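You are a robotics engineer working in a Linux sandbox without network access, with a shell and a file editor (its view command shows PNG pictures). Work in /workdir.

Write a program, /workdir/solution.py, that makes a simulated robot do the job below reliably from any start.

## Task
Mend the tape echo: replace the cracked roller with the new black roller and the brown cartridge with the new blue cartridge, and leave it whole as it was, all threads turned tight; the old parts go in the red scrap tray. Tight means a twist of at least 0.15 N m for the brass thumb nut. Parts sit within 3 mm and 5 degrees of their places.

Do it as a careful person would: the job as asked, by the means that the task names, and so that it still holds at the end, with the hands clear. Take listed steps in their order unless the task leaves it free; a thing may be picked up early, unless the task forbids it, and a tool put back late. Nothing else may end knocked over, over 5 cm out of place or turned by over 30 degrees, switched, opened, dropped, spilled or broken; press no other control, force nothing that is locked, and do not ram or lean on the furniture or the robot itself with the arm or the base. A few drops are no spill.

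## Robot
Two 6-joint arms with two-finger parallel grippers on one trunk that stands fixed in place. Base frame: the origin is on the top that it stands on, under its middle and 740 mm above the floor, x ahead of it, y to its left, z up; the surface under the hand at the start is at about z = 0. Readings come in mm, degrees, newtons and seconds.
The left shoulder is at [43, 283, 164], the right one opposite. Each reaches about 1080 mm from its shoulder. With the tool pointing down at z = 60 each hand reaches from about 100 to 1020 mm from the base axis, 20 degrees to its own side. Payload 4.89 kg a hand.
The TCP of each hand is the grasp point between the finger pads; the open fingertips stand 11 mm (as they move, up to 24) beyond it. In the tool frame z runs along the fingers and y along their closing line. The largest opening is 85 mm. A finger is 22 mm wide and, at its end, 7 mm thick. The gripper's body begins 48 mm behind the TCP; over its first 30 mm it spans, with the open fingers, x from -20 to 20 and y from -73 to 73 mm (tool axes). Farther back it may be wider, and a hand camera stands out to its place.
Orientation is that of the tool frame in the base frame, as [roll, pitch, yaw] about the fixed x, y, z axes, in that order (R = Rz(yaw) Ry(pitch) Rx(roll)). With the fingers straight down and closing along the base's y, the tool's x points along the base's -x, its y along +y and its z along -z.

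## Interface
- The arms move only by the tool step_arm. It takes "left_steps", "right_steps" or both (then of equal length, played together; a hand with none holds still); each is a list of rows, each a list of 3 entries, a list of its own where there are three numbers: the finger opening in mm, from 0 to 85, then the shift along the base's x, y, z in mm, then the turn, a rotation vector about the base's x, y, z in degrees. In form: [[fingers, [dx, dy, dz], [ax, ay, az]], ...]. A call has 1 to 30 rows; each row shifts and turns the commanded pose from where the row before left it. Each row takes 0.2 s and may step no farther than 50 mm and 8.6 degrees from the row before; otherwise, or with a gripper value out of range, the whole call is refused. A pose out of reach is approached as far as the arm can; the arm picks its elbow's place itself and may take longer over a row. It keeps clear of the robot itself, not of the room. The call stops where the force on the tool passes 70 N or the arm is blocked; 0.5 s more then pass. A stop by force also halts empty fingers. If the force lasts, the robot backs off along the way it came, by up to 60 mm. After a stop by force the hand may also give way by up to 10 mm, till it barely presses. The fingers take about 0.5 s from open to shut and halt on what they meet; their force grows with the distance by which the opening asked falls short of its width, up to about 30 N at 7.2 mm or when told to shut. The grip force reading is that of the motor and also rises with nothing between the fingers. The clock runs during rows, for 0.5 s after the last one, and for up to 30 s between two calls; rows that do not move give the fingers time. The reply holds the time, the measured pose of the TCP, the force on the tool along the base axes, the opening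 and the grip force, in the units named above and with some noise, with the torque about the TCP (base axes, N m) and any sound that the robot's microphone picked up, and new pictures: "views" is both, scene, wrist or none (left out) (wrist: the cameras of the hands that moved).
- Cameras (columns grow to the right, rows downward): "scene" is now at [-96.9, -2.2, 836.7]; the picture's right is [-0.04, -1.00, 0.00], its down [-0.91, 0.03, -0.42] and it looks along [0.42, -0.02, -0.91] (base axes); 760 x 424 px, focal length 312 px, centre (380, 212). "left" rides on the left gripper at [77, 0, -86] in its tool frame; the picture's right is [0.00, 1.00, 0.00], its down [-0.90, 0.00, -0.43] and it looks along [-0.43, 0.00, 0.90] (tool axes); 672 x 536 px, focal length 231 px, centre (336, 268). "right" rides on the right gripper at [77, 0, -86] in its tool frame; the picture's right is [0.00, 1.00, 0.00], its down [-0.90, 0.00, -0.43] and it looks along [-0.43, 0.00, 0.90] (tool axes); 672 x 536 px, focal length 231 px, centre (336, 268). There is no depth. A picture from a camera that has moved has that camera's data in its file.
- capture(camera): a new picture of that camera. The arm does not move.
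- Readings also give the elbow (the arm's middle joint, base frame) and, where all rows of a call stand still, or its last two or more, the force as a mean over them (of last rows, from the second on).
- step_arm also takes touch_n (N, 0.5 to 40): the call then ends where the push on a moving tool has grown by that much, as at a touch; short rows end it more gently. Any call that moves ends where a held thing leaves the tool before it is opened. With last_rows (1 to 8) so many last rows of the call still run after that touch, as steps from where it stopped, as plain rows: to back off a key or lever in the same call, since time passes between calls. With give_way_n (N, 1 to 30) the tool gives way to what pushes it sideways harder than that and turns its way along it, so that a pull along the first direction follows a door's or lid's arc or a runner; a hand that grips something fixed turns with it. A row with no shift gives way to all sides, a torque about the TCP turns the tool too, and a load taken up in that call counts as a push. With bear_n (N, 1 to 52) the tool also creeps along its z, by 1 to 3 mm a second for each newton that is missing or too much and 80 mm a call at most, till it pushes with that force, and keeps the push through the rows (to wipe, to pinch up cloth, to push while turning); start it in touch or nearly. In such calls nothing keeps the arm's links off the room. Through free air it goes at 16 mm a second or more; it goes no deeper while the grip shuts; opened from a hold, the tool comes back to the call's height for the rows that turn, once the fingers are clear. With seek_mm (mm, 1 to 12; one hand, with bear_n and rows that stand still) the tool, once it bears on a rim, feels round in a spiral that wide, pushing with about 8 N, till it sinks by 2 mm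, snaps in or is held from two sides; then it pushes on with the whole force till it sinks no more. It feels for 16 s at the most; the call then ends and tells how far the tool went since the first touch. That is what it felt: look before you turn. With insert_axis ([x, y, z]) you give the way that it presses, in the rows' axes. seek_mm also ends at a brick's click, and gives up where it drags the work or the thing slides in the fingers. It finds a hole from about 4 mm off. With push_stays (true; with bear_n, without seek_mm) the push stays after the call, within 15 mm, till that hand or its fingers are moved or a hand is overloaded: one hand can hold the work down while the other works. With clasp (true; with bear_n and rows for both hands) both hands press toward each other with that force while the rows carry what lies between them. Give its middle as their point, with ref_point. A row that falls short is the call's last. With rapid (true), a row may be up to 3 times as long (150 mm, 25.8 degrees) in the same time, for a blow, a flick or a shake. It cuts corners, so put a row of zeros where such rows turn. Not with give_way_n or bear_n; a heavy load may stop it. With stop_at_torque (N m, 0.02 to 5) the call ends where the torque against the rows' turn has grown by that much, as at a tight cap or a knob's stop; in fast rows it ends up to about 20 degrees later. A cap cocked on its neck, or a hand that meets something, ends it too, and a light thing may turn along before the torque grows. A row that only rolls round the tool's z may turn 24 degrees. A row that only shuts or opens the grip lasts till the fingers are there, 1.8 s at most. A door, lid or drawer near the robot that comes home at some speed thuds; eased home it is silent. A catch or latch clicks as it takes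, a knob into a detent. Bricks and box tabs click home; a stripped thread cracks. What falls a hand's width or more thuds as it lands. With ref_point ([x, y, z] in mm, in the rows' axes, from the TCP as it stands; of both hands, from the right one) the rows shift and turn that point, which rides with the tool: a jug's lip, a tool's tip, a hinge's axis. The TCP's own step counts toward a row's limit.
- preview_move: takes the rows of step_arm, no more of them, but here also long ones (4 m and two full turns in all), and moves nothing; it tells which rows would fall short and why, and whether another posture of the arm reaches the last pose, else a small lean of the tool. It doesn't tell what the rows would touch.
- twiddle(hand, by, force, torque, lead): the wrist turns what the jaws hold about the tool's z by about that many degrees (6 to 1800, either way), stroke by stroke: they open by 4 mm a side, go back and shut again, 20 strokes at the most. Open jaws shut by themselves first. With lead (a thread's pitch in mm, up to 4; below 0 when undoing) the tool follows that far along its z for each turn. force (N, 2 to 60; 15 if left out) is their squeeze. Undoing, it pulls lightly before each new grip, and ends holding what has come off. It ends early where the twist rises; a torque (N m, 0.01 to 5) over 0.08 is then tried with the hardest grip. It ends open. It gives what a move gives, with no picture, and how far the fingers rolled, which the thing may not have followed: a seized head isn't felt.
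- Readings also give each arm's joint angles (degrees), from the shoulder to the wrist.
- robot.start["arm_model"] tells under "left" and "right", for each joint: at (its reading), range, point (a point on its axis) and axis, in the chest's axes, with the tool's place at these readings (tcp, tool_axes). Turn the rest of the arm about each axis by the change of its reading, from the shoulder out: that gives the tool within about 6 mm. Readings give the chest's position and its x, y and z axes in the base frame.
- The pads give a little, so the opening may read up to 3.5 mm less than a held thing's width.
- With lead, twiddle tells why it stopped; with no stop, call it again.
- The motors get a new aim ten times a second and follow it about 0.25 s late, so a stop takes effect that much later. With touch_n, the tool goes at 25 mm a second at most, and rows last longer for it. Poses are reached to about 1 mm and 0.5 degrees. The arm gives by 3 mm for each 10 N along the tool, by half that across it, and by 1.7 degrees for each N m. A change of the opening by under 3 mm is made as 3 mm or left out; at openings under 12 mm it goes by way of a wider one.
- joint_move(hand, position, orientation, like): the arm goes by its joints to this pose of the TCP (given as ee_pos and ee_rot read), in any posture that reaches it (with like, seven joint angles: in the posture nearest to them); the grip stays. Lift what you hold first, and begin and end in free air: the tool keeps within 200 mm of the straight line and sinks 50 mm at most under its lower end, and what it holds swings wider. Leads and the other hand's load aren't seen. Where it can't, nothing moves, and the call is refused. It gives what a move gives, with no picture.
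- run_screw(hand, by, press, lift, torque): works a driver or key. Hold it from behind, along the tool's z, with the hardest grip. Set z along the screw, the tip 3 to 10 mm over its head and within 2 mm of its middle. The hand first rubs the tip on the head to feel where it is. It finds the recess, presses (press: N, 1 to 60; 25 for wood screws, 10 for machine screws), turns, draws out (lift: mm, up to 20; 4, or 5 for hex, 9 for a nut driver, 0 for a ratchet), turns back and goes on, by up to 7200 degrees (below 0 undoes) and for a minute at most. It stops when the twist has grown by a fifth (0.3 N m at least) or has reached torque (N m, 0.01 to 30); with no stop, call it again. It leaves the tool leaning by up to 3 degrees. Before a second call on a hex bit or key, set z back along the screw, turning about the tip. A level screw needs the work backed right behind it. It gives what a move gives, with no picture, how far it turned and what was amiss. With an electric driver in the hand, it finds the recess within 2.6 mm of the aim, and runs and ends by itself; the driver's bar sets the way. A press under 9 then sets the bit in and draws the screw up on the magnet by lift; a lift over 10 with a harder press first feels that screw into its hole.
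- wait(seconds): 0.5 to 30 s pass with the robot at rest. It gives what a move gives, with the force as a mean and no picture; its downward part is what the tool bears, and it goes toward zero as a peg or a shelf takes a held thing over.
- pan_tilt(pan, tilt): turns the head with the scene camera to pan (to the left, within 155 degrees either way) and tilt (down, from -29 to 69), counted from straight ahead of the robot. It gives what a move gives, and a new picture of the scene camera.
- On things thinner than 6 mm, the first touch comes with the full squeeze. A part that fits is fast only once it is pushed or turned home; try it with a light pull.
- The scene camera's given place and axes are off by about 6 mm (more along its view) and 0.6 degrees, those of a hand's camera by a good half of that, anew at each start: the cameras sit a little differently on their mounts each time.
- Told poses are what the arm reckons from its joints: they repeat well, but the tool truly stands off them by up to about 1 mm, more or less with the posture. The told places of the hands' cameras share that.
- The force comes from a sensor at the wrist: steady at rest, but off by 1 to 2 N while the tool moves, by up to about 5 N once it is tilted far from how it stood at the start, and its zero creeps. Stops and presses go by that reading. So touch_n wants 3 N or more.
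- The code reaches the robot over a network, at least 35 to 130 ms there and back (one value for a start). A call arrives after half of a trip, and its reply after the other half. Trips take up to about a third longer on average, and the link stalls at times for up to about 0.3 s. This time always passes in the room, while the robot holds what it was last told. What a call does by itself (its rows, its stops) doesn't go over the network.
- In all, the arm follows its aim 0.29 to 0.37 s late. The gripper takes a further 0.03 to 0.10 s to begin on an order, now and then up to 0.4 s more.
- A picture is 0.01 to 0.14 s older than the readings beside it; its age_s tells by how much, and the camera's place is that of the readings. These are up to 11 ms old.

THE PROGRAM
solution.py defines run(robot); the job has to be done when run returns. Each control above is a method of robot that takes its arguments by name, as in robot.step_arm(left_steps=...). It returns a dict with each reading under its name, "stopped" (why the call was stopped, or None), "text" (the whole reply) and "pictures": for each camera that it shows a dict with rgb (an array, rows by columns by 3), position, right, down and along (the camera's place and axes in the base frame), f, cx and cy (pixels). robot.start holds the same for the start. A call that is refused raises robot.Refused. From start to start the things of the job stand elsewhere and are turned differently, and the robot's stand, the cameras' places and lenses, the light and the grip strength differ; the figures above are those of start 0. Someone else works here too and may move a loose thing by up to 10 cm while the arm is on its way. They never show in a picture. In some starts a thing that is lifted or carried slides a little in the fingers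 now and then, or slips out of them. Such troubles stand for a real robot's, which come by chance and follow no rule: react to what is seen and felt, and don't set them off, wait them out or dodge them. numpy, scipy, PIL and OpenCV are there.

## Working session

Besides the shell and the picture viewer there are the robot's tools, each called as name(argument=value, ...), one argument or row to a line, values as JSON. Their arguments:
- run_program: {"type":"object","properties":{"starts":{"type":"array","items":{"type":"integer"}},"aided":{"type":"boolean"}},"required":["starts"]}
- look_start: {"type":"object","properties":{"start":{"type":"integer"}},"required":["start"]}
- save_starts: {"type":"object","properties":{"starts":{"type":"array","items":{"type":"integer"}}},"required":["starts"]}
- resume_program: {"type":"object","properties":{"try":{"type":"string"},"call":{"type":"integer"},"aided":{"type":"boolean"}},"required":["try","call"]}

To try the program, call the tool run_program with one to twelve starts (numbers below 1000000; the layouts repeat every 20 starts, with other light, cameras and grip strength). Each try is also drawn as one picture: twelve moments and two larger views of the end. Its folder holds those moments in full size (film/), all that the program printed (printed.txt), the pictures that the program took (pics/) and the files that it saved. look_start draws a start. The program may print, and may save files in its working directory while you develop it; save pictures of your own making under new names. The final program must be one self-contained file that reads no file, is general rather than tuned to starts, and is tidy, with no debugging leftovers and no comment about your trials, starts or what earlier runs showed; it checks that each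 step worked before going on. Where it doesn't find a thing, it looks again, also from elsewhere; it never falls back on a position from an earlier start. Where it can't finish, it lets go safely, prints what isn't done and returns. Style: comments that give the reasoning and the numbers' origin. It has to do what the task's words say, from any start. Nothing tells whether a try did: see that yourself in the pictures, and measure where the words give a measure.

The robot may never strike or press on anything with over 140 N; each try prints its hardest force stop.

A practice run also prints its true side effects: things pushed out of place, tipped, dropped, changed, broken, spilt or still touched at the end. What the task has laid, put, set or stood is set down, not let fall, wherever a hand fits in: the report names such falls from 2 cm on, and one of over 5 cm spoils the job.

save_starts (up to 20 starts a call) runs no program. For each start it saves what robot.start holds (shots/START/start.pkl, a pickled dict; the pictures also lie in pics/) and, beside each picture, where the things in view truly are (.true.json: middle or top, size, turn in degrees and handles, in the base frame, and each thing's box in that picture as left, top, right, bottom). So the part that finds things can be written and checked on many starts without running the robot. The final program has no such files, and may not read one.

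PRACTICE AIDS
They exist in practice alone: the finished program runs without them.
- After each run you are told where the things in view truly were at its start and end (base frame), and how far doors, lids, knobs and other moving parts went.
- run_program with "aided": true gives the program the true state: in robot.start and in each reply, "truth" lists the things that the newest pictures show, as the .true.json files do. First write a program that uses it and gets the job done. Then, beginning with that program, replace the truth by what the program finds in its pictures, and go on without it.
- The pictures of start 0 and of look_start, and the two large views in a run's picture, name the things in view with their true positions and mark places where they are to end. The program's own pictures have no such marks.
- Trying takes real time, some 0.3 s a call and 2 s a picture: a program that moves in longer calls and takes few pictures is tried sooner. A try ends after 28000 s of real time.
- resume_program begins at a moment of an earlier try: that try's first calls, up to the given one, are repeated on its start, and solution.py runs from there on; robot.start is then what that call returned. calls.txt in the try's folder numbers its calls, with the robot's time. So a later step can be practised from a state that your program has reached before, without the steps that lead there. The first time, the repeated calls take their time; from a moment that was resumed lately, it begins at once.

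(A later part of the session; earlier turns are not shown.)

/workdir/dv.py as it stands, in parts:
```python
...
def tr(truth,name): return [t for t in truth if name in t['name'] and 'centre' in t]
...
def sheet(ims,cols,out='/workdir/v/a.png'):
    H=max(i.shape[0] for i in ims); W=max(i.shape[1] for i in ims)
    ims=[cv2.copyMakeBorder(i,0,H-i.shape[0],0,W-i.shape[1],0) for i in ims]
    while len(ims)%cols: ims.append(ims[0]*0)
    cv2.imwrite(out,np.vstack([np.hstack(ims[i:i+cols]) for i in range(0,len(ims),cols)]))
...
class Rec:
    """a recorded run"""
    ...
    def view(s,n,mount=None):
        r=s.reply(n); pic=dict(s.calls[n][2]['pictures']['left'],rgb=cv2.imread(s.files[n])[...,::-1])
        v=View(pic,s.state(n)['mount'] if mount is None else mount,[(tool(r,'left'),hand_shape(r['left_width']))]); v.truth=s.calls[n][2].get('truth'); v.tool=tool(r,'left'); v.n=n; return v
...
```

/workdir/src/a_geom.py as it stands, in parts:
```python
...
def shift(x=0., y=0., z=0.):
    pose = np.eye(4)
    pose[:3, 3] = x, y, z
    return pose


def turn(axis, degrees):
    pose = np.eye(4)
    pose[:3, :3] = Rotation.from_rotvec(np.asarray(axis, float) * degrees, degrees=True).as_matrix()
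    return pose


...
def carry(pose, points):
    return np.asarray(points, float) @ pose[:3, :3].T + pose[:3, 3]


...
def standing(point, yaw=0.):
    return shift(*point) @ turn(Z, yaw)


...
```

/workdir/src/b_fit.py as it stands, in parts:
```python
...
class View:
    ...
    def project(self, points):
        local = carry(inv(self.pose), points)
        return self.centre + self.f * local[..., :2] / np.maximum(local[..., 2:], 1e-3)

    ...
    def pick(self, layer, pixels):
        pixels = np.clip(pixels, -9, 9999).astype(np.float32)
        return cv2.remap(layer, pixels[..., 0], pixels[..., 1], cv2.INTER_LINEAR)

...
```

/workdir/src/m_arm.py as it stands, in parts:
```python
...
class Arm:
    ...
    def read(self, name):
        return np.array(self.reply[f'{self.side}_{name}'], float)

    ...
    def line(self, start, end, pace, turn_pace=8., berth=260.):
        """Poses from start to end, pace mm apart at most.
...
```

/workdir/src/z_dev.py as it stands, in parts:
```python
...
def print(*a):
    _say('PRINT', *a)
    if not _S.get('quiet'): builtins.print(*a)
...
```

```bash
cd /workdir; cat src/p_job.py src/z_dev.py; cat dv.py lg.sh ed.py; cat v/all.txt
```

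```text
# ---------------------------------------------------------------------------------------------
# The job
# ---------------------------------------------------------------------------------------------

class Mender(Hand):
    PITCH = 0.8  # of the studs' thread, mm
    STROKE = 320  # degrees that the wrist rolls between two grips on a nut
    TIGHT = 0.25  # N m: well over the 0.15 asked for, well under what would hurt the thread

    # ----- getting ready

    def survey(self):
        """Clear the idle arm away, and find the echo, the tray, the board and the free table."""
        arm, bench, idle = self.arm, self.bench, Arm(self.robot, 'right')
        for limb in (idle, arm):
            limb.go(raised(limb.aim, 470 - limb.aim[2, 3]))
        idle.go(shift(330, -620, 500) @ DOWN)
        views = self.overview(self.HIGH)
        bench.read_wood(views[1])
        if not bench.find_echo(views) and not bench.find_echo(self.overview(self.LOW)):
            raise Lost('the tape echo is not to be seen')
        for part in (bench.cover, *bench.nuts):
            part.pose = bench.seat(part)
        bench.map_table(views)
        self.calibrate()
        for view in views:
            view.pose = view.told @ arm.mount
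        bench.find_tray(views)
        bench.find_board(views)
        for part in (bench.cartridges[1], bench.rollers[1]):
            self.search(part, views, bench.board if bench.board is not None else bench.echo)
        bench.map_table(views)

    def calibrate(self):
        """Measure the camera's seat on the hand, and the echo's pose, from pictures all round it."""
        bench, views = self.bench, []
        for x, y, z, yaw, pitch in ((10, -30, 215, -90, 0), (50, 0, 240, 0, 0), (-10, 0, 205, 0, -20),
                                    (70, 0, 205, 0, 20), (20, 0, 185, 0, 0), (10, 30, 215, 90, 0)):
            tool = bench.echo @ standing((x, y, z), yaw) @ turn(Y, pitch) @ DOWN
            views.append(self.look_from(self.cleared(tool)))
        echo, found = bench.fit_closed_echo(views, bench.echo, [6, 6, 1, 0.01, 0.01, 2],
                                            (12, 10, 8, 6, 4, 3, 2, 2, 1.5, 1.5), [4, 4, 4, 1, 1, 1])
        note('calibrate', 'echo', found, echo, untwist(inv(views[0].told) @ views[0].pose))
        if found < 0.6:
            raise Setback('the tape echo does not match its pictures')
        bench.echo, self.arm.mount = echo, inv(views[0].told) @ views[0].pose
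        for part in (bench.cover, *bench.nuts, bench.cap, bench.rollers[0], bench.cartridges[0]):
            part.pose = bench.seat(part)

    def check_echo(self, view):
        """The echo may slide a little when it is worked on."""
        bench = self.bench
        load = [(self.arm.pose @ self.hold, self.held.kind.shape)] if self.held else []
        others = [(part.pose, part.kind.shape) for part in bench.parts if part.pose is not None and part is not self.held]
        echo, found = fit([view], deck_edges, bench.echo, [3, 3, 0.01, 0.01, 0.01, 1.5], (6, 4, 3, 2, 1.5), load + others)
        note('echo', 'echo', found, echo, untwist(inv(bench.echo) @ echo))
        if found > 0.5:
            for part in bench.parts:
                if part.pose is not None and self.offset(part)[0] < 4:
                    part.pose = echo @ inv(bench.echo) @ part.pose
            bench.echo = echo

    def offset(self, part):
        """How far a part lies from its seat: sideways, upward and in degrees."""
        off = inv(self.bench.seat(part)) @ part.pose
        spin = 0 if part.kind.is_round else abs(wrap(heading(off), 180))
        return norm(off[:2, 3]), off[2, 3], max(tilt(off), spin)

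    def attempt(self, step, part):
        """Do a step, and begin it afresh after a setback."""
        for _ in range(7):
            try:
                return step(part)
            except Lost:
                raise
            except Setback as setback:
                print(f'{part.name}: {setback}; trying again')
                self.recover()
        raise Setback(f'the {part.name} could not be handled')

    def recover(self):
        """Get back to an empty hand in free air."""
        if self.held and self.arm.read('width') > self.held.kind.width - 6:
            try:
                self.draw(10)
                return self.park()
            except Setback:
                pass
        if self.held:
            self.held.pose = self.arm.pose @ self.hold
            ground = self.bench.heights(self.held, clutter=False)[cell_of(self.held.pose[:3, 3])]
            self.held.pose[2, 3] = min(self.held.pose[2, 3], ground + self.held.kind.foot)
            self.held = None
            self.arm.fingers(min(85, round(float(self.arm.read('width'))) + 12))
        self.arm.run(self.arm.line(self.arm.aim, self.arm.aim @ shift(z=-30), 10))

    # ----- the nuts

    def grip_for_strokes(self, nut, way):
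        """Grip a nut on its stud with the wrist at the start of a stroke; way is 1 to undo, -1 to do up."""
        nut.pose = standing(nut.pose[:3, 3], heading(self.bench.echo))
        roll = self.arm.solve(nut.pose @ NUT.grip())[5] * self.arm.axes[5, 2]
        self.grasp(nut, NUT.grip(-way * self.STROKE / 2 - roll), NUT.width, 38)

    def stroke(self, way, **options):
        """Roll the wrist through one stroke, following the thread."""
        start, shares = self.arm.aim, np.arange(1, 15) / 14
        return self.arm.run([raised(start, way * share * self.PITCH * self.STROKE / 360)
                             @ turn(Z, -way * share * self.STROKE) for share in shares], **options)

    def swing_back(self, nut, way):
        """Open, roll back to the start of a stroke, and grip again."""
        start = self.arm.aim
        nut.pose, self.held = start @ self.hold, None
        back = [start @ turn(Z, way * share * self.STROKE) for share in np.arange(15) / 14]
        self.arm.follow(back, [36] * len(back))
        self.close_on(nut, NUT.width)

    def unscrew(self, nut):
        """Turn a nut till a light pull finds it free, and lift it off its stud."""
        self.grip_for_strokes(nut, 1)
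        for _ in range(14):
            if self.stroke(1):
                raise Setback('the nut could not be turned')
            gripped = self.arm.aim
            if self.feel(raised(gripped, 5), 5, 99, pace=1) < 1.2:
                return self.draw(16, 12)
            self.arm.run([gripped])
            self.swing_back(nut, 1)
        raise Setback('the nut does not come free')

    def on_stud(self, nut):
        aside, up, askew = self.offset(nut)
        return aside < 3.5 and up < 12 and askew < 15

    def remove_nut(self, nut):
        self.locate(nut)
        if self.on_stud(nut):
            self.unscrew(nut)
        elif self.on_table(nut):
            return
        else:
            self.take(nut)
            self.draw(20)
        self.park()
        self.locate(nut)

    def fit_nut(self, nut):
        """Start a nut on its stud, run it down and tighten it."""
        self.locate(nut)
        if not self.on_stud(nut):
            self.take(nut)
            self.draw(15)
            self.insert(nut, 14, 5.5, 6)
            self.let_go()
            self.locate(nut)
            if not self.on_stud(nut):
                raise Setback('the nut is not on its stud')
        self.grip_for_strokes(nut, -1)
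        for _ in range(12):
            if self.stroke(-1, stop_at_torque=0.1):
                break
            self.swing_back(nut, -1)
        nut.pose, self.held = self.arm.aim @ self.hold, None
        self.arm.fingers(36)
        self.arm.go(self.bench.seat(nut) @ NUT.grip())
        for _ in range(3):
            stopped = self.arm.twiddle(by=200, force=30, torque=self.TIGHT, lead=self.PITCH)
            if 'rose to the torque asked' in stopped:
                break
        else:
            raise Setback('the nut does not get tight')
        self.arm.fingers(38)
        self.verify_seated(nut, 1.5)

    # ----- the other parts

    def on_table(self, part):
        """Whether a part lies on the table, clear of the echo."""
        points = carry(part.pose, part.kind.points)
        return points[:, 2].min() < 12 and clearance(points, [(self.bench.echo, ECHO)]) > 3

    def lift_out(self, part):
        """Take a part, and draw it clear of any post, stud or bracket."""
        self.take(part)
        on_echo = part.pose[2, 3] > DECK
        self.draw(52 if on_echo and part.kind is COVER else 24 if on_echo else 15, 40 if part.kind is CAP else 20)

    def remove(self, part):
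        self.locate(part)
        if not self.on_table(part):
            self.lift_out(part)
            self.park()
            self.locate(part)

    def in_tray(self, part):
        points = carry(inv(self.bench.tray) @ part.pose, part.kind.points)
        return (abs(points[:, :2]) < (59, 74)).all() and points[:, 2].min() < 12

    def look_at_tray(self):
        bench = self.bench
        if bench.tray is not None:
            tool = shift(*bench.tray[:2, 3] + (10, 0), 150) @ DOWN
            view = self.look_from(self.cleared(tool))
            if bench.find_tray([view]):
                return
        if not bench.find_tray(self.overview(self.HIGH)):
            raise Lost('the scrap tray is not to be seen')

    def scrap(self, part):
        """Lay an old part in the tray: the roller at one end, so that the cartridge has room too."""
        bench = self.bench
        self.locate(part)
        if not self.in_tray(part):
            self.lift_out(part)
            self.look_at_tray()
            local = carry(inv(bench.tray), CELLS)
            empty = (abs(local[..., :2]) < (56, 71)).all(2) & (bench.heights(part) <= TRAY_FLOOR)
            if part.kind.is_round:
                empty &= local[..., 1] * np.sign(carry(inv(bench.tray), bench.echo[:3, 3])[1]) > 10
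            tool = self.landing(cv2.distanceTransform(empty.astype(np.uint8), cv2.DIST_L2, 5) * CELL, TRAY_FLOOR, 6)
            if tool is None:
                raise Setback('there is no room in the tray')
            self.set_down(tool)
            self.look_at_tray()
            self.locate(part)
            if not self.in_tray(part):
                raise Setback('it is not in the tray')

    def insert(self, part, entry, rest, force):
        """Lower the held part to its seat; it can meet a rim from entry mm above, and ends at rest mm."""
        arm, bench = self.arm, self.bench
        self.travel(raised(bench.seat(part) @ inv(self.hold), entry + 12))
        view = arm.look()
        self.check_hold(view)
        self.check_echo(view)
        goal = bench.seat(part) @ inv(self.hold)
        if angle(goal[:3, 2], -Z) > 16 or abs(self.hold[0, 3]) > 9:
            raise Setback('it has shifted too far in the fingers')
        arm.go(raised(goal, entry + 5))
        short = self.feel(raised(goal, rest - 3), 4, 5)
        note('insert', part.name, short - 3, arm.pose @ self.hold)
        if short > 3 + 2.5:
            stopped = arm.run([arm.aim] * 3, bear_n=force, seek_mm=4, insert_axis=[0, 0, -1])
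            short = (arm.pose[2, 3] - goal[2, 3]) - rest + 3
            note('seek', part.name, short - 3, arm.pose @ self.hold)
            if short > 3 + 3 or 'left the tool' in (stopped or ''):
                raise Setback('it does not go in')

    def is_seated(self, part, height):
        aside, up, askew = self.offset(part)
        return aside < 2.2 and abs(up) < height and askew < 3.5

    def verify_seated(self, part, height):
        self.locate(part)
        note('seated', part.name, 0, part.pose, self.offset(part))
        if not self.is_seated(part, height):
            raise Setback('it does not sit in its place')

    def install(self, part):
        self.locate(part)
        if not self.is_seated(part, 2):
            self.lift_out(part)
            self.insert(part, 17 if part.kind is COVER else 22 if part.kind.is_round else 8, 0, 6)
            self.let_go()
            self.verify_seated(part, 2)

    def fit_cap(self, cap):
        """Start the cap on the post, then press it home with the shut fingertips."""
        self.locate(cap)
        aside, up, askew = self.offset(cap)
        if aside > 2.5 or up > 5 or askew > 10:
            self.lift_out(cap)
            self.insert(cap, 8, 2.3, 8)
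            self.let_go()
        top = self.bench.seat(cap) @ shift(z=CAP.shape[0, 1, 2] + fingertip(0)) @ DOWN
        self.travel(raised(top, 15), 0)
        short = self.feel(raised(top, -18), 40, 99)
        note('press', cap.name, short, self.arm.pose)
        self.arm.go(raised(top, 25), pace=10)
        self.verify_seated(cap, 1.5)

    # ----- all of it

    def steps(self):
        bench = self.bench
        (old_roller, new_roller), (old_cartridge, new_cartridge) = bench.rollers, bench.cartridges
        return [*((f'take off the {nut.name}', self.remove_nut, nut) for nut in bench.nuts),
                ('take off the cover', self.remove, bench.cover),
                ('pull off the red cap', self.remove, bench.cap),
                ('scrap the cracked roller', self.scrap, old_roller),
                ('fit the new roller', self.install, new_roller),
                ('click on the red cap', self.fit_cap, bench.cap),
                ('scrap the brown cartridge', self.scrap, old_cartridge),
                ('fit the blue cartridge', self.install, new_cartridge),
                ('put on the cover', self.install, bench.cover),
                *((f'tighten the {nut.name}', self.fit_nut, nut) for nut in bench.nuts)]

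    def withdraw(self):
        self.recover()
        self.arm.run(self.arm.line(self.arm.aim, raised(self.arm.aim, max(0, 380 - self.arm.aim[2, 3])), 40))


def run(robot):
    mender = Mender(robot)
    to_do = mender.steps()
    try:
        mender.survey()
        while to_do:
            _, step, part = to_do[0]
            mender.attempt(step, part)
            note('done', to_do[0][0])
            to_do.pop(0)
        print('The tape echo is mended, and the old parts are in the tray.')
    except (Setback, robot.Refused) as setback:
        print(f'Stopped: {setback}. Not done: ' + '; '.join(name for name, _, _ in to_do) + '.')
    mender.withdraw()


# ======== development only ========
import pickle, time, traceback, builtins
np.set_printoptions(precision=2, suppress=True, linewidth=200)
_S = dict(log=None, robot=None)
def _say(*a): builtins.print(*a, file=_S['log'], flush=True)
def print(*a):
    _say('PRINT', *a)
    if not _S.get('quiet'): builtins.print(*a)
def note(tag, name, score=None, pose=None, *more):
    r = _S['robot']; s = ''
    if pose is not None:
        s = '%s tilt %.1f yaw %.1f' % (pose[:3, 3].round(1), tilt(pose), heading(pose))
        key = {'echo': 'green tape', 'red cap': 'roller cap', 'new roller': 'black roller'}.get(name, name.split()[-1] if 'nut' in name else name)
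        ts = [t for t in (r.truth or []) if key in t['name'] and 'centre' in t]
        if ts:
            off = {'nut': -1.6, 'cover': -20.4, 'green tape': 65, 'roller cap': .5}.get(key, 0)
< truncated lines 338-365 >
...], r[h + '_ee_pos'], r[h + '_ee_rot'], 'F', r[h + '_contact_force'], 'w', r[h + '_width'], (r['stopped'] or '')[:90], *ex)
            return r
        return call
_init = Mender.__init__
def _init2(s, robot): _init(s, robot); _S['mender'] = s
Mender.__init__ = _init2
_run = run
def run(robot):
    _S['log'] = _S['log'] or open('log.txt', 'w'); _S['robot'] = _Rec(robot); t = time.process_time()
    try: _run(_S['robot'])
    except Exception: print(traceback.format_exc()[-900:])
    _say('cpu', time.process_time() - t)
"""offline helpers"""
import pickle,glob,sys,os
for _f in sorted(glob.glob('/workdir/src/[a-y]_*.py')): exec(compile(open(_f).read(),_f,'exec'))
np.set_printoptions(precision=2,suppress=True,linewidth=170)
def load(f): return pickle.load(open(f if f.endswith('pkl') else f+'.pkl','rb'))
def tool(r,h):
    T=shift(*r[h+'_ee_pos']); T[:3,:3]=Rotation.from_euler('xyz',r[h+'_ee_rot'],degrees=True).as_matrix(); return T
def oldview(f,mount=np.eye(4)):
    d=load(f); r=d['read']; bl=[]
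    for h in ('left','right'):
        if norm(d['pic']['position']-r[h+'_ee_pos'])<130: bl=[(tool(r,h),hand_shape(r[h+'_width']))]
    v=View(d['pic'],mount,bl); v.truth=d['truth']; v.read=r; v.name=f; return v
def tr(truth,name): return [t for t in truth if name in t['name'] and 'centre' in t]
def echo_true(truth):
    t=tr(truth,'green tape')[0]; return standing(t['centre'][:2]+[0],t['yaw']+90)
def draw(view,model,pose,solids=(),sc=3,crop=None,reach=2,im=None):
    if im is None: im=cv2.resize((255*(np.clip(view.rgb,0,255)[...,::-1]/255)**.8).astype('u1'),None,fx=sc,fy=sc,interpolation=cv2.INTER_CUBIC)
    rows,off,con,gain=match(view,model,pose,reach,solids); px=view.project(carry(pose,rows[:,:3]))
    for p,o,c in zip(px,off,con):
        ok=c>EDGE_SEEN and abs(o)<1
        cv2.circle(im,tuple(np.round((p+.5)*sc-.5).astype(int).tolist()),1,(0,255,0) if ok else (255,0,255),-1)
    if crop:
        c=np.round(view.project(pose[:3,3])*sc).astype(int); im=cv2.getRectSubPix(im,(crop,crop),(float(c[0]),float(c[1])))
    return im[::-1,::-1].copy()
def sheet(ims,cols,out='/workdir/v/a.png'):
    H=max(i.shape[0] for i in ims); W=max(i.shape[1] for i in ims)
    ims=[cv2.copyMakeBorder(i,0,H-i.shape[0],0,W-i.shape[1],0) for i in ims]
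    while len(ims)%cols: ims.append(ims[0]*0)
    cv2.imwrite(out,np.vstack([np.hstack(ims[i:i+cols]) for i in range(0,len(ims),cols)]))
def label(im,s): cv2.putText(im,s,(3,14),0,.45,(0,255,255),1); return im
def refine(sets,make,par,fixed=(),iters=8,reaches=None,verbose=True):
    """sets: list of dict(views,pose,slack,mslack,solids(fn)); make(par)->model. Joint fit of the model's numbers."""
    keys=[k for k in par if k not in fixed]; n=len(keys)
    for it in range(iters):
        reach=(reaches or [4,3,3,2,2,2,1.5,1.5,1.5,1.5])[it]
        A=np.eye(n)/9; b=np.zeros(n); model=make(par); rs=[]
        for S in sets:
            sol=S.get('solids',lambda P:[])
            S['pose'],S['q']=fit(S['views'],model,S['pose'],S['slack'],(reach,)*2,sol(S['pose']),S.get('mslack'))
            pose=S['pose']; N=np.zeros((n+12,n+12)); N[n:,n:]=np.diag(1/np.r_[S['slack'],S.get('mslack') or [1e-4]*6]**2); g=np.zeros(n+12)
            for v in S['views']:
                eye=carry(inv(pose),v.eye); base=model(eye); vis=v.sees(carry(pose,base[:,:3]),sol(pose))
                rows,off,con,gain=match(v,model,pose,reach,sol(pose)); tc=inv(v.pose)@pose; own=gain@tc[:3,:3]; J=[]
                if not len(rows): continue
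                for k in keys:
                    m=make({**par,k:par[k]+1e-4})(eye)
                    J.append((((m-base)[vis,:3]/1e-4)*own).sum(1) if m.shape==base.shape else 0*off)
                J=np.c_[np.clip(np.array(J).T,-50,50),own,np.radians(np.cross(rows[:,:3],own)),-gain,-np.radians(np.cross(carry(tc,rows[:,:3]),gain))]
                w=np.clip(con/EDGE_SEEN-.5,0,1)/(1+(off/(.4*reach))**2); N+=J.T*w@J; g+=J.T*w@off; rs.append(off[con>EDGE_SEEN])
            K=N[:n,n:]@inv(N[n:,n:]); A+=N[:n,:n]-K@N[n:,:n]; b+=g[:n]-K@g[n:]
        d=np.linalg.solve(A,b); par={**par,**{k:par[k]+x for k,x in zip(keys,d)}}
    if verbose: print({k:round(float(x),2) for k,x in par.items()},'median |res|',np.median(abs(np.concatenate(rs))).round(3))
    return par
def note(*a): pass
class Rec:
    """a recorded run"""
    def __init__(s,run):
        s.dir='/workdir/runs/'+run; s.calls=[]; s.notes=[]; f=open(s.dir+'/rec.pkl','rb')
        while True:
            try: e=pickle.load(f)
            except Exception: break
            if e[0]=='note': s.notes.append({**e[1],**e[2]})
            else: s.calls.append(e)
        s.caps=[i for i,c in enumerate(s.calls) if c[0]=='capture']
        s.files=dict(zip(s.caps,[f for f in sorted(glob.glob(s.dir+'/pics/*_left.png'),key=lambda f:int(os.path.basename(f).split('_')[0])) if '/000_' not in f]))
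    def reply(s,n):
        while 'left_ee_pos' not in s.calls[n][2]: n-=1
        return s.calls[n][2]
    def state(s,n): return ([x for x in s.notes if x['n']>=n] or s.notes[-1:])[0]
    def view(s,n,mount=None):
        r=s.reply(n); pic=dict(s.calls[n][2]['pictures']['left'],rgb=cv2.imread(s.files[n])[...,::-1])
        v=View(pic,s.state(n)['mount'] if mount is None else mount,[(tool(r,'left'),hand_shape(r['left_width']))]); v.truth=s.calls[n][2].get('truth'); v.tool=tool(r,'left'); v.n=n; return v
    def last(s,n,k): return [s.view(i) for i in [c for c in s.caps if c<=n][-k:]]
    def bench(s,n,note=None):
        st=note or s.state(n); b=Bench(); b.echo,b.tray,b.board,b.wood=st['echo'],st['tray'],st['board'],st['wood']
        for p,q in zip(b.parts,st['poses']): p.pose=q
        ms=[x['maps'] for x in s.notes if x['maps'] is not None]
        if ms: b.bare,b.clutter=ms[0]
        else: b.clutter[:]=0
        return b
def part_of(b,name): return [p for p in b.parts if p.name==name][0]
#!/bin/bash
# lg.sh run [from to]: compact log
sed -e 's/stopped in row \([0-9]*\) (left hand): /R\1 /' -e 's/the force on the tool changed by as much as was asked.*/TOUCH/' -e 's/\[-\?1\(80\.0\|79\.[0-9]\), -\?0\.[0-9], \([-0-9.]*\)\]/y\2/' -e 's/, /,/g' /workdir/runs/$1/log.txt | awk -v a=${2:-0} -v b=${3:-99999} '{n=($1=="*")?$2:$1; if(n+0>0) c=n+0; if(c>=a&&c<=b) print}' | cut -c1-200
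"""tiny edit helpers"""
def sub(f,old,new,n=1):
    p='/workdir/src/'+f; s=open(p).read(); assert old in s,(f,old[:60]); open(p,'w').write(s.replace(old,new) if n==0 else s.replace(old,new,n))
def between(f,a,b,new):
    p='/workdir/src/'+f; s=open(p).read(); i=s.index(a); j=len(s) if b is None else s.index(b,i+1); open(p,'w').write(s[:i]+new+s[j:])
== 0 [512.0, 228.9, 379.2] [180.0, 0.0, 179.9] [541.6, -144.7, 317.6] [179.9, 0.0, 179.9] [-2.1, 65.0] [-96.9  -2.2 836.7] 312.4 231.0 231.0 [0.0, 0.0, 164.1] [60.0, 420.0, 0.0] [60.0, -420.0, 0.0]
    board [347, 288, 4] -97.0 | cartridge [300, 354, 17] -74.0 t11| echo [259, 18, 65] -96.0 | leaflet [580, 30, 133] -90.0 | napkin [582, 412, 18]  | roller [379, 260, 15] -101.0 | t-shirt [566, -347, 34]  | tray [314, -225, 13] -99.0 
== 1 [557.2, 66.5, 385.3] [180.0, 0.0, 180.0] [576.8, -444.1, 322.0] [180.0, 0.1, -180.0] [-4.3, 64.5] [-96.2  -4.8 837.3] 337.1 231.0 231.0 [-0.0, -0.2, 163.9] [60.0, 420.0, 0.0] [60.0, -420.0, 0.0]
    cartridge [316, 256, 18] -9.0 | echo [268, -62, 65] -102.0 | leaflet [530, -70, 133] -90.0 | napkin [532, 312, 18]  | roller [335, 162, 15] 32.0 | t-shirt [516, -447, 34]  
== 2 [492.9, 268.1, 391.7] [-180.0, 0.0, 180.0] [547.5, -280.9, 393.7] [-180.0, 0.0, 179.9] [-11.2, 63.3] [-95.8 -12.6 838.6] 296.1 231.0 231.0 [-0.2, 0.1, 164.0] [60.0, 420.0, 0.0] [60.0, -420.0, 0.0]
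    board [403, 280, 4] -93.0 | cartridge [453, 232, 18] -48.0 t12| echo [253, 31, 65] -100.0 | leaflet [631, 32, 133] -90.0 | napkin [632, 412, 18]  | roller [367, 203, 13] 81.0 t39| t-shirt [616, -347, 34]  | tray [435, -223, 13] -95.0 
== 3 [501.9, 250.8, 370.0] [-180.0, -0.1, -180.0] [574.2, -260.0, 373.1] [-179.9, 0.0, 179.9] [-17.4, 56.3] [-89.5 -22.2 847.1] 304.7 231.0 231.0 [0.1, 0.1, 163.8] [60.0, 420.0, 0.0] [60.0, -420.0, 0.0]
    board [351, 285, 4] -86.0 | cartridge [322, 325, 18] -105.0 | echo [286, 31, 65] -93.0 | leaflet [585, 51, 133] -90.0 | napkin [582, 412, 18]  | roller [402, 259, 15] 96.0 | t-shirt [566, -347, 34]  | tray [323, -228, 13] -117.0 
== 4 [531.7, 177.5, 358.8] [-179.9, 0.0, 179.9] [528.0, -311.5, 333.5] [-180.0, 0.0, -180.0] [6.8, 67.6] [-100.8    7.1  833.9] 323.1 231.0 231.0 [-0.0, -0.1, 163.8] [60.0, 420.0, 0.0] [60.0, -420.0, 0.0]
    board [345, 232, 4] -87.0 | cartridge [331, 314, 17] -102.0 t13| echo [208, -31, 65] -79.0 | leaflet [580, -20, 133] -90.0 | napkin [582, 362, 18]  | roller [331, 163, 15] -176.0 | t-shirt [566, -397, 34]  | tray [331, -275, 13] -90.0 
== 5 [465.4, 94.1, 370.0] [-180.0, 0.0, 179.9] [589.5, -508.3, 338.0] [180.0, 0.0, 179.9] [-16.0, 65.9] [-100.4  -17.   835.8] 253.0 231.0 231.0 [-0.0, 0.2, 164.0] [60.0, 420.0, 0.0] [60.0, -420.0, 0.0]
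    board [432, 185, 4] -96.0 | cartridge [252, 256, 10] -20.0 | echo [235, -68, 65] -98.0 | leaflet [633, -68, 133] -92.0 | napkin [632, 312, 18]  | roller [444, 103, 12] 172.0 t32| t-shirt [616, -447, 34]  
== 6 [388.6, -17.3, 362.4] [-180.0, 0.1, 179.9] [506.9, -391.2, 320.2] [-179.9, 0.0, 179.9] [-9.7, 62.2] [-94.2 -11.3 839.8] 331.1 231.0 231.0 [-0.1, -0.1, 164.2] [60.0, 420.0, 0.0] [60.0, -420.0, 0.0]
    board [331, 187, 4] -93.0 | cartridge [350, 256, 18] 15.0 | echo [184, -76, 65] -97.0 | leaflet [533, -65, 133] -90.0 | roller [276, 169, 13] 20.0 t42| t-shirt [516, -447, 34]  | tray [307, -326, 13] -78.0 
== 7 [546.9, 125.1, 354.3] [-179.9, 0.0, -180.0] [567.7, -373.2, 313.9] [-179.8, 0.0, 180.0] [-11.7, 63.5] [-96.3 -13.2 838.3] 329.3 231.0 231.0 [0.1, -0.0, 163.9] [60.0, 420.0, 0.0] [60.0, -420.0, 0.0]
    board [415, 186, 4] -93.0 | cartridge [422, 255, 18] -59.0 | echo [266, -68, 65] -95.0 | leaflet [630, -77, 133] -90.0 | napkin [632, 312, 18]  | roller [366, 185, 15] -91.0 | t-shirt [616, -447, 34]  | tray [400, -330, 13] -79.0 
== 8 [466.0, 90.0, 369.9] [179.9, -0.1, 179.9] [558.6, -380.5, 318.0] [-179.9, 0.1, -180.0] [-7.0, 63.4] [-95.3  -7.9 838.5] 327.3 231.0 231.0 [-0.2, -0.2, 164.1] [60.0, 420.0, 0.0] [60.0, -420.0, 0.0]
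    board [400, 180, 4] -90.0 | cartridge [443, 242, 18] 14.0 | echo [225, -59, 65] -99.0 | leaflet [631, -75, 133] -92.0 | napkin [632, 312, 18]  | roller [364, 161, 15] 144.0 | t-shirt [616, -447, 34]  | tray [400, -321, 13] -112.0 
== 9 [473.6, 34.6, 390.5] [180.0, 0.0, 180.0] [591.8, -389.8, 359.9] [-179.9, 0.1, 179.8] [-5.2, 59.8] [-90.4  -6.3 842.8] 306.6 231.0 231.0 [-0.3, -0.3, 164.0] [60.0, 420.0, 0.0] [60.0, -420.0, 0.0]
    board [370, 177, 4] -96.0 | cartridge [393, 232, 18] 169.0 | echo [242, -60, 65] -88.0 | leaflet [633, -78, 133] -91.0 | roller [408, 124, 15] -78.0 | t-shirt [616, -447, 34]  | tray [380, -320, 13] -105.0 
== 10 [560.8, 20.5, 325.2] [180.0, 0.0, -180.0] [485.7, -497.4, 351.6] [179.9, 0.0, 179.9] [-5.4, 60.7] [-91.4  -6.5 841.4] 330.5 231.0 231.0 [-0.1, -0.1, 164.1] [60.0, 420.0, 0.0] [60.0, -420.0, 0.0]
    board [296, 183, 4] -81.0 | cartridge [312, 245, 18] 133.0 | echo [178, -78, 65] -82.0 | leaflet [530, -70, 133] -90.0 | napkin [532, 312, 18]  | roller [272, 168, 15] 73.0 | t-shirt [516, -447, 34]  | tray [326, -326, 13] -102.0 
== 11 [462.8, 316.9, 420.5] [-180.0, 0.0, 180.0] [456.8, -129.3, 414.7] [180.0, 0.0, 179.9] [2.7, 64.8] [-96.7   3.1 836.9] 283.2 231.0 231.0 [0.1, -0.1, 164.2] [60.0, 420.0, 0.0] [60.0, -420.0, 0.0]
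    board [309, 290, 4] -86.0 | cartridge [260, 340, 18] 73.0 | echo [178, 37, 65] -78.0 | leaflet [530, 0, 133] -88.0 | napkin [532, 412, 18]  | roller [355, 310, 15] -171.0 | t-shirt [516, -347, 34]  | tray [294, -219, 13] -96.0 
== 12 [564.9, 307.4, 364.3] [-180.0, 0.1, 180.0] [466.2, -92.3, 371.1] [-180.0, 0.1, 180.0] [-3.4, 69.2] [-102.7   -3.4  832.3] 284.7 231.0 231.0 [-0.1, -0.1, 164.1] [60.0, 420.0, 0.0] [60.0, -420.0, 0.0]
    cartridge [243, 353, 16] 75.0 t9| echo [189, 36, 65] -77.0 | leaflet [430, 30, 133] -90.0 | napkin [432, 412, 18]  | roller [215, 283, 15] 73.0 | t-shirt [416, -347, 34]  
== 13 [463.8, 101.5, 362.9] [-180.0, 0.0, -180.0] [591.2, -264.0, 320.6] [180.0, 0.0, -180.0] [-3.6, 62.8] [-94.1  -4.2 839.2] 282.9 231.0 231.0 [0.0, -0.1, 163.9] [60.0, 420.0, 0.0] [60.0, -420.0, 0.0]
    board [300, 230, 4] -90.0 | cartridge [356, 171, 17] 103.0 t11| echo [199, -3, 65] -87.0 | leaflet [536, -46, 133] -91.0 | napkin [532, 362, 18]  | roller [254, 168, 15] -36.0 | t-shirt [516, -397, 34]  | tray [343, -252, 13] -87.0 
== 14 [447.9, 158.1, 414.2] [-180.0, 0.0, 180.0] [515.9, -219.5, 405.8] [180.0, 0.1, 180.0] [-9.9, 66.3] [-99.6 -10.5 835.3] 314.9 231.0 231.0 [0.1, -0.1, 163.9] [60.0, 420.0, 0.0] [60.0, -420.0, 0.0]
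    cartridge [202, 284, 18] 34.0 | echo [249, -13, 65] -95.0 | leaflet [480, -20, 133] -90.0 | napkin [482, 362, 18]  | roller [250, 185, 15] -90.0 | t-shirt [466, -397, 34]  
== 15 [465.2, 95.9, 413.3] [180.0, 0.0, 180.0] [494.7, -372.8, 400.0] [-180.0, 0.0, -180.0] [-3.7, 66.4] [-98.9  -4.  835.2] 291.4 231.0 231.0 [0.1, -0.1, 164.0] [60.0, 420.0, 0.0] [60.0, -420.0, 0.0]
    board [377, 226, 4] -90.0 | cartridge [343, 253, 18] -54.0 | echo [235, -26, 65] -101.0 | leaflet [580, -20, 133] -90.0 | roller [368, 160, 15] -45.0 | t-shirt [566, -397, 34]  | tray [347, -279, 13] -103.0 
== 16 [561.1, 380.1, 345.2] [-179.9, 0.0, 179.9] [534.8, -168.5, 320.3] [179.9, 0.0, 179.9] [-5.3, 69.9] [-103.9   -5.2  831.6] 327.0 231.0 231.0 [0.0, 0.0, 164.0] [60.0, 420.0, 0.0] [60.0, -420.0, 0.0]
    cartridge [215, 355, 18] -16.0 | echo [183, 46, 65] -88.0 | leaflet [435, 0, 133] -89.0 | napkin [432, 412, 18]  | roller [194, 260, 15] -3.0 | t-shirt [416, -347, 34]  | tray [222, -210, 13] -101.0 
== 17 [500.6, 425.2, 313.4] [-180.0, 0.0, 179.9] [471.0, -56.5, 415.4] [180.0, 0.0, 180.0] [0.9, 66.2] [-98.4   1.  835.4] 318.0 231.0 231.0 [-0.1, -0.1, 164.0] [60.0, 420.0, 0.0] [60.0, -420.0, 0.0]
    board [244, 328, 4] -87.0 | cartridge [262, 357, 18] -102.0 | echo [233, 85, 65] -84.0 | leaflet [482, 68, 133] -90.0 | napkin [482, 462, 18]  | roller [301, 282, 13] -121.0 t40
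== 18 [549.5, 110.4, 316.3] [-180.0, -0.1, -180.0] [553.7, -497.1, 410.3] [180.0, 0.0, -180.0] [-4.5, 67.0] [-99.7  -4.8 834.6] 280.1 231.0 231.0 [0.0, 0.0, 163.9] [60.0, 420.0, 0.0] [60.0, -420.0, 0.0]
    board [318, 179, 4] -94.0 | cartridge [312, 230, 18] -74.0 | echo [195, -53, 65] -91.0 | leaflet [532, -110, 133] -91.0 | napkin [532, 312, 18]  | roller [300, 125, 15] 27.0 | t-shirt [516, -447, 34]  
== 19 [548.2, 118.2, 340.2] [180.0, 0.0, -180.0] [549.4, -477.1, 372.3] [179.9, 0.0, 180.0] [-2.7, 64.4] [-96.1  -3.1 837.4] 259.4 231.0 231.0 [0.0, 0.1, 163.9] [60.0, 420.0, 0.0] [60.0, -420.0, 0.0]
    board [413, 178, 4] -77.0 | cartridge [388, 223, 18] 86.0 | echo [242, -67, 65] -91.0 | leaflet [630, -70, 133] -90.0 | napkin [632, 312, 18]  | roller [418, 112, 15] -5.0 | t-shirt [616, -447, 34]  | tray [392, -314, 13] -81.0 
```

```bash
cd /workdir; cat src/z_dev.py; ls runs | tail -20; df -h . | tail -1
```

```text
# ======== development only ========
import pickle, time, traceback, builtins
np.set_printoptions(precision=2, suppress=True, linewidth=200)
_S = dict(log=None, robot=None)
def _say(*a): builtins.print(*a, file=_S['log'], flush=True)
def print(*a):
    _say('PRINT', *a)
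    if not _S.get('quiet'): builtins.print(*a)
def note(tag, name, score=None, pose=None, *more):
    r = _S['robot']; s = ''
    if pose is not None:
        s = '%s tilt %.1f yaw %.1f' % (pose[:3, 3].round(1), tilt(pose), heading(pose))
        key = {'echo': 'green tape', 'red cap': 'roller cap', 'new roller': 'black roller'}.get(name, name.split()[-1] if 'nut' in name else name)
        ts = [t for t in (r.truth or []) if key in t['name'] and 'centre' in t]
        if ts:
            off = {'nut': -1.6, 'cover': -20.4, 'green tape': 65, 'roller cap': .5}.get(key, 0)
            c = carry(pose, off * Z); t = min(ts, key=lambda t: norm(t['centre'] - c))
            s += ' | err %s t%s y%s' % ((c - t['centre']).round(1), t['tilt'], t['yaw'])
    m = _S['mender']; b = m.bench
    if r.f: pickle.dump(('note', dict(tag=tag, name=name, score=score, pose=pose, n=r.n), dict(echo=b.echo, tray=b.tray, board=b.board, wood=b.wood, poses=[p.pose for p in b.parts],
        mount=m.arm.mount, held=m.held and m.held.name, hold=m.hold, maps=(b.bare, b.clutter) if tag == 'done' else None)), r.f); r.f.flush()
    _say('  *', r.n, tag, name, '' if score is None else '%.2f' % score, s, *[np.round(m, 2) for m in more])
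class _Rec:
    def __init__(s, robot):
        s.r = robot; s.start = robot.start; s.Refused = robot.Refused; s.n = 0; s.truth = robot.start.get('truth'); s.f = open('rec.pkl', 'wb')
        s.keep('start', {}, robot.start)
    def keep(s, name, k, r):
        if s.f:
            r = dict(r); r['pictures'] = {c: {a: b for a, b in p.items() if a != 'rgb'} for c, p in (r.get('pictures') or {}).items()}
            pickle.dump((name, k, r), s.f); s.f.flush()
    def __getattr__(s, name):
        def call(**k):
            s.n += 1
            try: r = getattr(s.r, name)(**k)
            except s.Refused as e:
                _say(s.n, name, 'REFUSED', e); s.keep(name, k, {'refused': str(e)}); raise
            s.keep(name, k, r)
            if name == 'capture': s.truth = r.get('truth')
            elif name == 'preview_move':
                if 'fall short' in r['text']: _say(s.n, 'preview', r['text'][:200].replace('\n', ' '))
            else:
                h = 'right' if 'right_steps' in k or k.get('hand') == 'right' else 'left'
                ex = [x[:110] for x in r['text'].split('\n') if not x.startswith(('left_', 'right_', 'time_s', 'chest', 'head pan', 'left joints', 'right joints', 'stopped in', 'left elbow', 'right elbow'))]
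                _say(s.n, 't%.0f' % r['time_s'], name[:4], len(k.get(h + '_steps', ())), *['%s=%s' % (a, b) for a, b in k.items() if 'steps' not in a], r[h + '_ee_pos'], r[h + '_ee_rot'], 'F', r[h + '_contact_force'], 'w', r[h + '_width'], (r['stopped'] or '')[:90], *ex)
            return r
        return call
_init = Mender.__init__
def _init2(s, robot): _init(s, robot); _S['mender'] = s
Mender.__init__ = _init2
_run = run
def run(robot):
    _S['log'] = _S['log'] or open('log.txt', 'w'); _S['robot'] = _Rec(robot); t = time.process_time()
    try: _run(_S['robot'])
    except Exception: print(traceback.format_exc()[-900:])
    _say('cpu', time.process_time() - t)
019_start15
019_start2
019_start5
020_start1
021_start22
021_start25
021_start27
021_start28
021_start29
021_start39
021_start42
021_start45
022_start0
022_start12
022_start2
023_start0
024_start0
024_start12
024_start2
024_start9
/dev/vda        252G  2.5G   79G   3% /
```

```bash
cd /workdir; cat > /tmp/a.py <<'E'
exec(open('/workdir/dv.py').read())
R=Rec('024_start12')
print([(x['n'],x.get('tag')) for x in R.notes][:30], R.notes[0].keys())
print(R.caps[:30])
ms=[x['maps'] for x in R.notes if x['maps'] is not None]; print(len(ms))
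ims=[]
for i in R.caps[:3]:
    v=R.view(i); ims.append((255*(np.clip(v.rgb,0,255)[::-1,::-1,::-1]/255)**.8).astype('u1'))
bare,cl=ms[-1]
m=np.dstack([bare*120,cl*0.9,bare*0]).astype('u1')[::-1,::-1]
ims.append(cv2.resize(m,None,fx=1.8,fy=1.8,interpolation=0))
sheet(ims,2)
E
python3 /tmp/a.py
```

```text
[(21, 'calibrate'), (29, 'inspect'), (33, 'inspect'), (37, 'inspect'), (41, 'inspect'), (43, 'confirm'), (46, 'confirm'), (89, 'inspect'), (89, 'done'), (93, 'inspect'), (95, 'confirm'), (98, 'confirm'), (141, 'inspect'), (141, 'done'), (145, 'inspect'), (148, 'confirm'), (151, 'confirm'), (163, 'inspect'), (163, 'done'), (167, 'inspect'), (170, 'confirm'), (173, 'confirm'), (184, 'inspect'), (184, 'done'), (188, 'inspect'), (191, 'confirm'), (194, 'confirm'), (208, 'inspect'), (212, 'inspect'), (230, 'inspect')] dict_keys(['tag', 'name', 'score', 'pose', 'n', 'echo', 'tray', 'board', 'wood', 'poses', 'mount', 'held', 'hold', 'maps'])
[5, 7, 9, 11, 13, 15, 17, 19, 21, 23, 25, 27, 29, 31, 33, 35, 37, 39, 41, 43, 46, 87, 89, 91, 93, 95, 98, 139, 141, 143]
4
```

View /workdir/v/a.png

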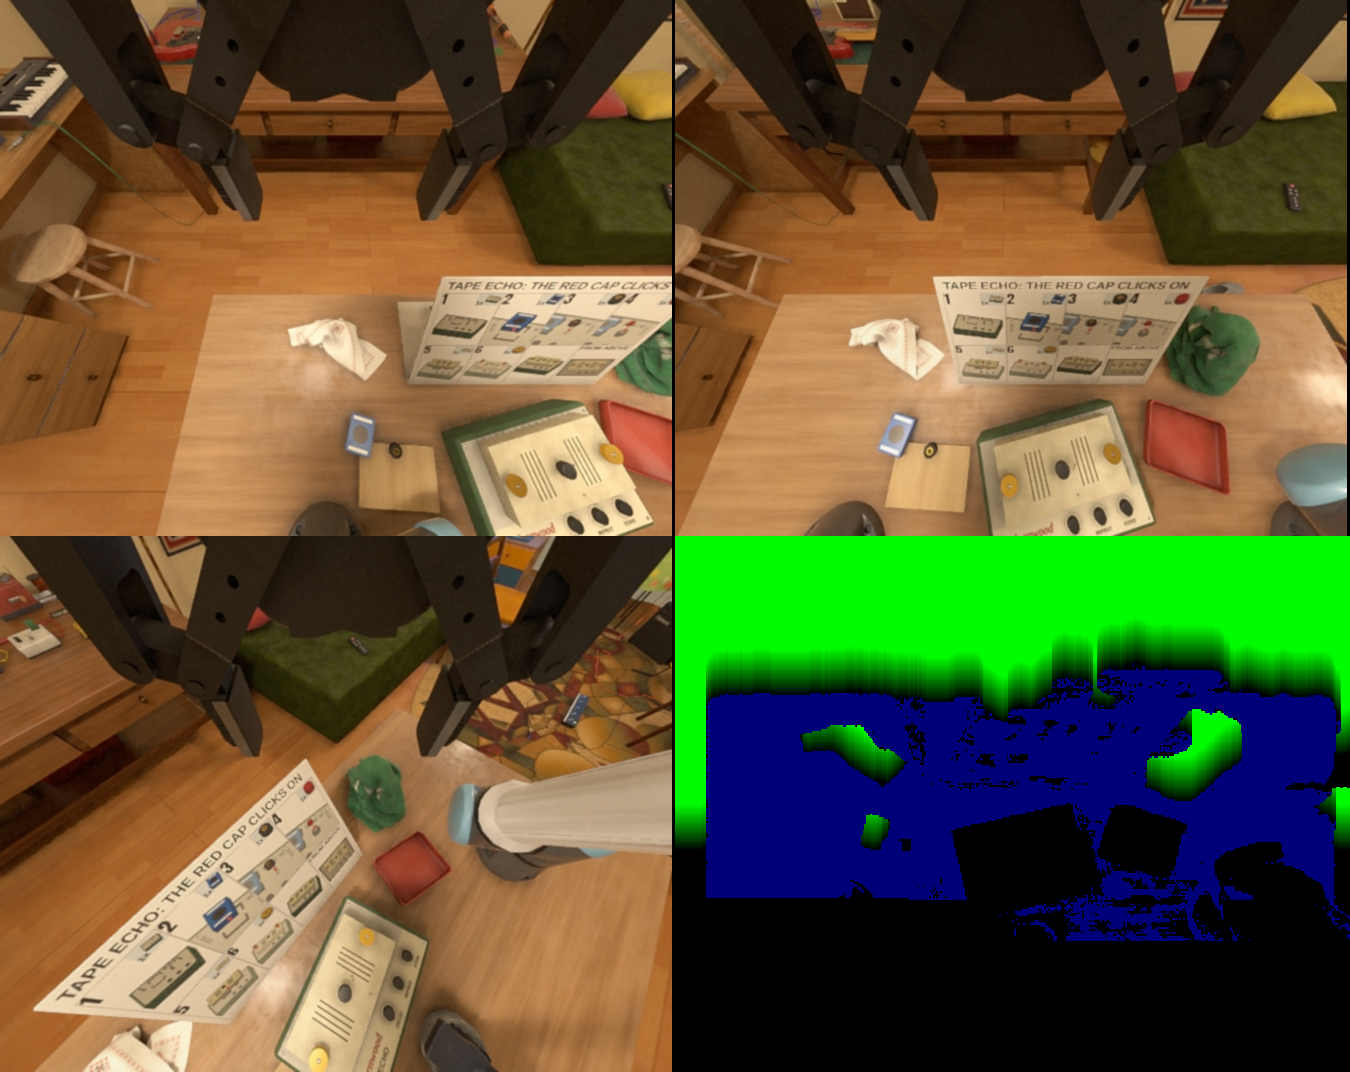

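```bash
cd /workdir; cat > /tmp/a.py <<'E'
exec(open('/workdir/dv.py').read())
ims=[]
for run in ('024_start12','024_start0','024_start2','024_start9'):
    R=Rec(run); v=R.view(R.caps[1]); t=tr(v.truth,'leaflet')[0]; print(t,[ (x['name'],x['size']) for x in v.truth if 'napkin' in x['name'] or 'shirt' in x['name']])
    P=standing(t['centre'][:2]+[0],t['yaw']+90)@shift(-96)@turn(Y,20)
    u,w=np.meshgrid(np.arange(230,-230,-.5),np.arange(300,-20,-.5))
    pts=carry(P,np.dstack([0*u,u,w])); im=v.pick(v.rgb,v.project(pts))[...,::-1].astype('u1').copy()
    for k in range(0,300,50): cv2.line(im,(0,600-2*k),(20,600-2*k),(0,0,255))
    for k in range(-200,201,50): cv2.line(im,(460-2*k,620),(460-2*k,640),(0,0,255))
    ims.append(im)
sheet(ims,2)
E
python3 /tmp/a.py
```

```text
{'name': 'tape echo leaflet', 'centre': [430.0, 30.0, 133.0], 'size': [420.0, 193.0, 265.0], 'yaw': -90.0, 'tilt': 0, 'foot_top_z': [0.0, 265.0]} []Traceback (most recent call last):
  File "/tmp/a.py", line 4, in <module>
    R=Rec(run); v=R.view(R.caps[1]); t=tr(v.truth,'leaflet')[0]; print(t,[ (x['name'],x['size']) for x in v.truth if 'napkin' in x['name'] or 'shirt' in x['name']])
                                       ~~~~~~~~~~~~~~~~~~~~~^^^
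IndexError: list index out of range
```

View /workdir/v/a.png

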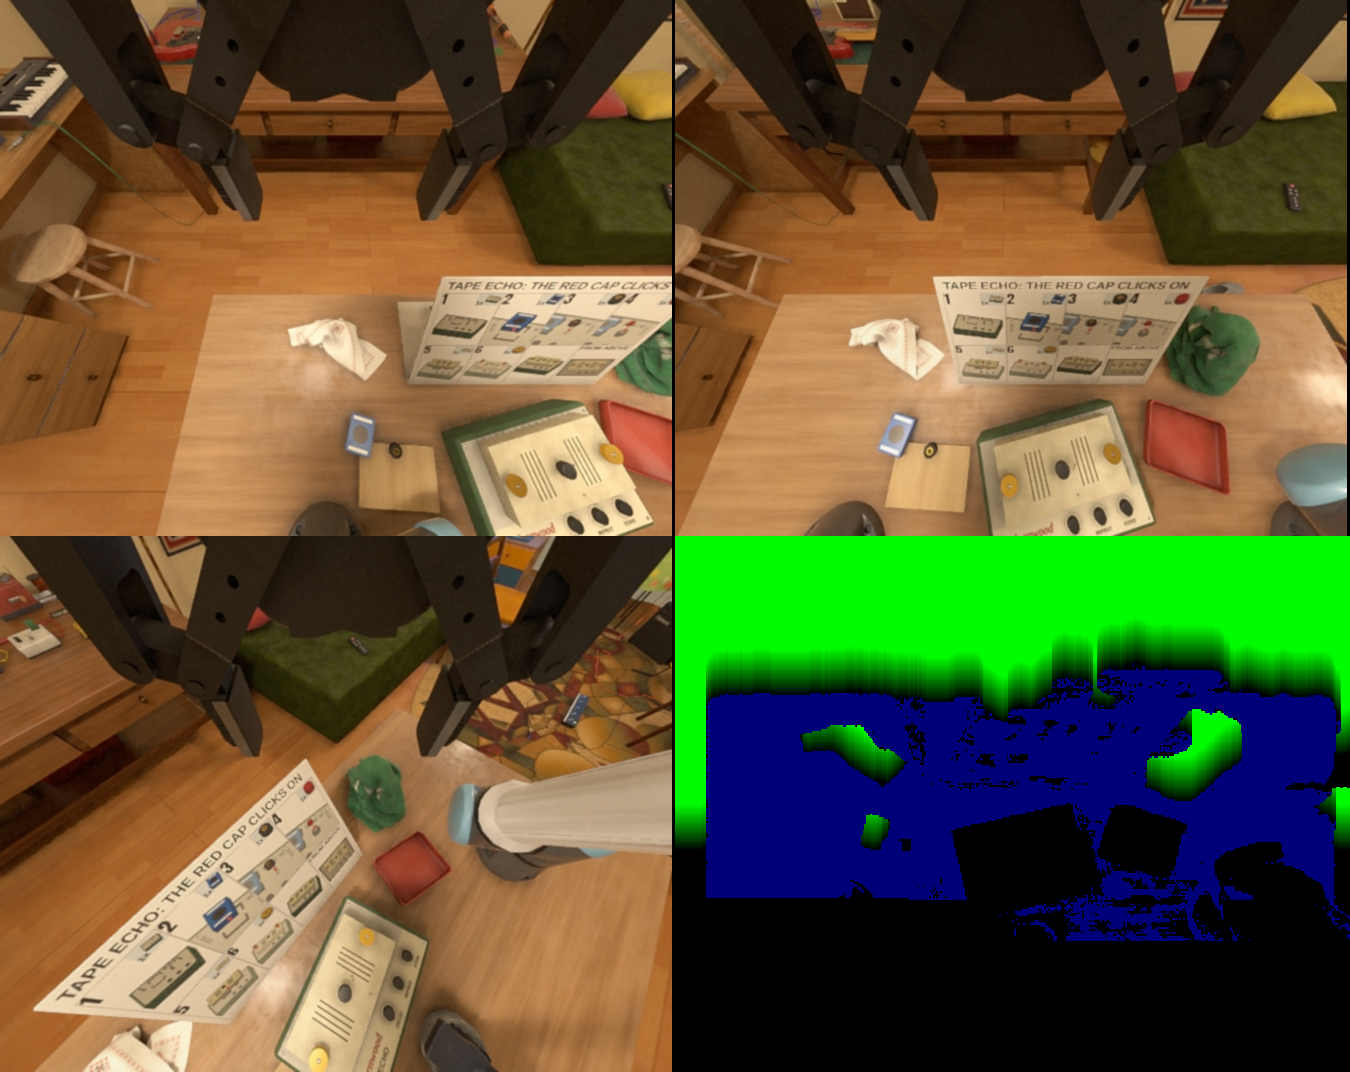

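```bash
cd /workdir; cat > /tmp/a.py <<'E'
exec(open('/workdir/dv.py').read())
ims=[]
for run in ('024_start12','024_start0','024_start2','024_start9'):
    R=Rec(run); v=R.view(R.caps[1]); T=R.calls[0][2]['truth']; t=tr(T,'leaflet')[0]; print(t,[ (x['name'],x['size']) for x in T if 'napkin' in x['name'] or 'shirt' in x['name']])
    P=standing(t['centre'][:2]+[0],t['yaw']+90)@shift(-96)@turn(Y,20)
    u,w=np.meshgrid(np.arange(230,-230,-.5),np.arange(300,-20,-.5))
    pts=carry(P,np.dstack([0*u,u,w])); im=v.pick(v.rgb,v.project(pts))[...,::-1].astype('u1').copy()
    for k in range(0,300,50): cv2.line(im,(0,600-2*k),(20,600-2*k),(0,0,255))
    for k in range(-200,201,50): cv2.line(im,(460-2*k,620),(460-2*k,640),(0,0,255))
    ims.append(cv2.resize(im,None,fx=.75,fy=.75,interpolation=cv2.INTER_AREA))
sheet(ims,2)
E
python3 /tmp/a.py
```

```text
Traceback (most recent call last):
  File "/tmp/a.py", line 4, in <module>
    R=Rec(run); v=R.view(R.caps[1]); T=R.calls[0][2]['truth']; t=tr(T,'leaflet')[0]; print(t,[ (x['name'],x['size']) for x in T if 'napkin' in x['name'] or 'shirt' in x['name']])
                                                                                                          ~^^^^^^^^
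KeyError: 'size'
```

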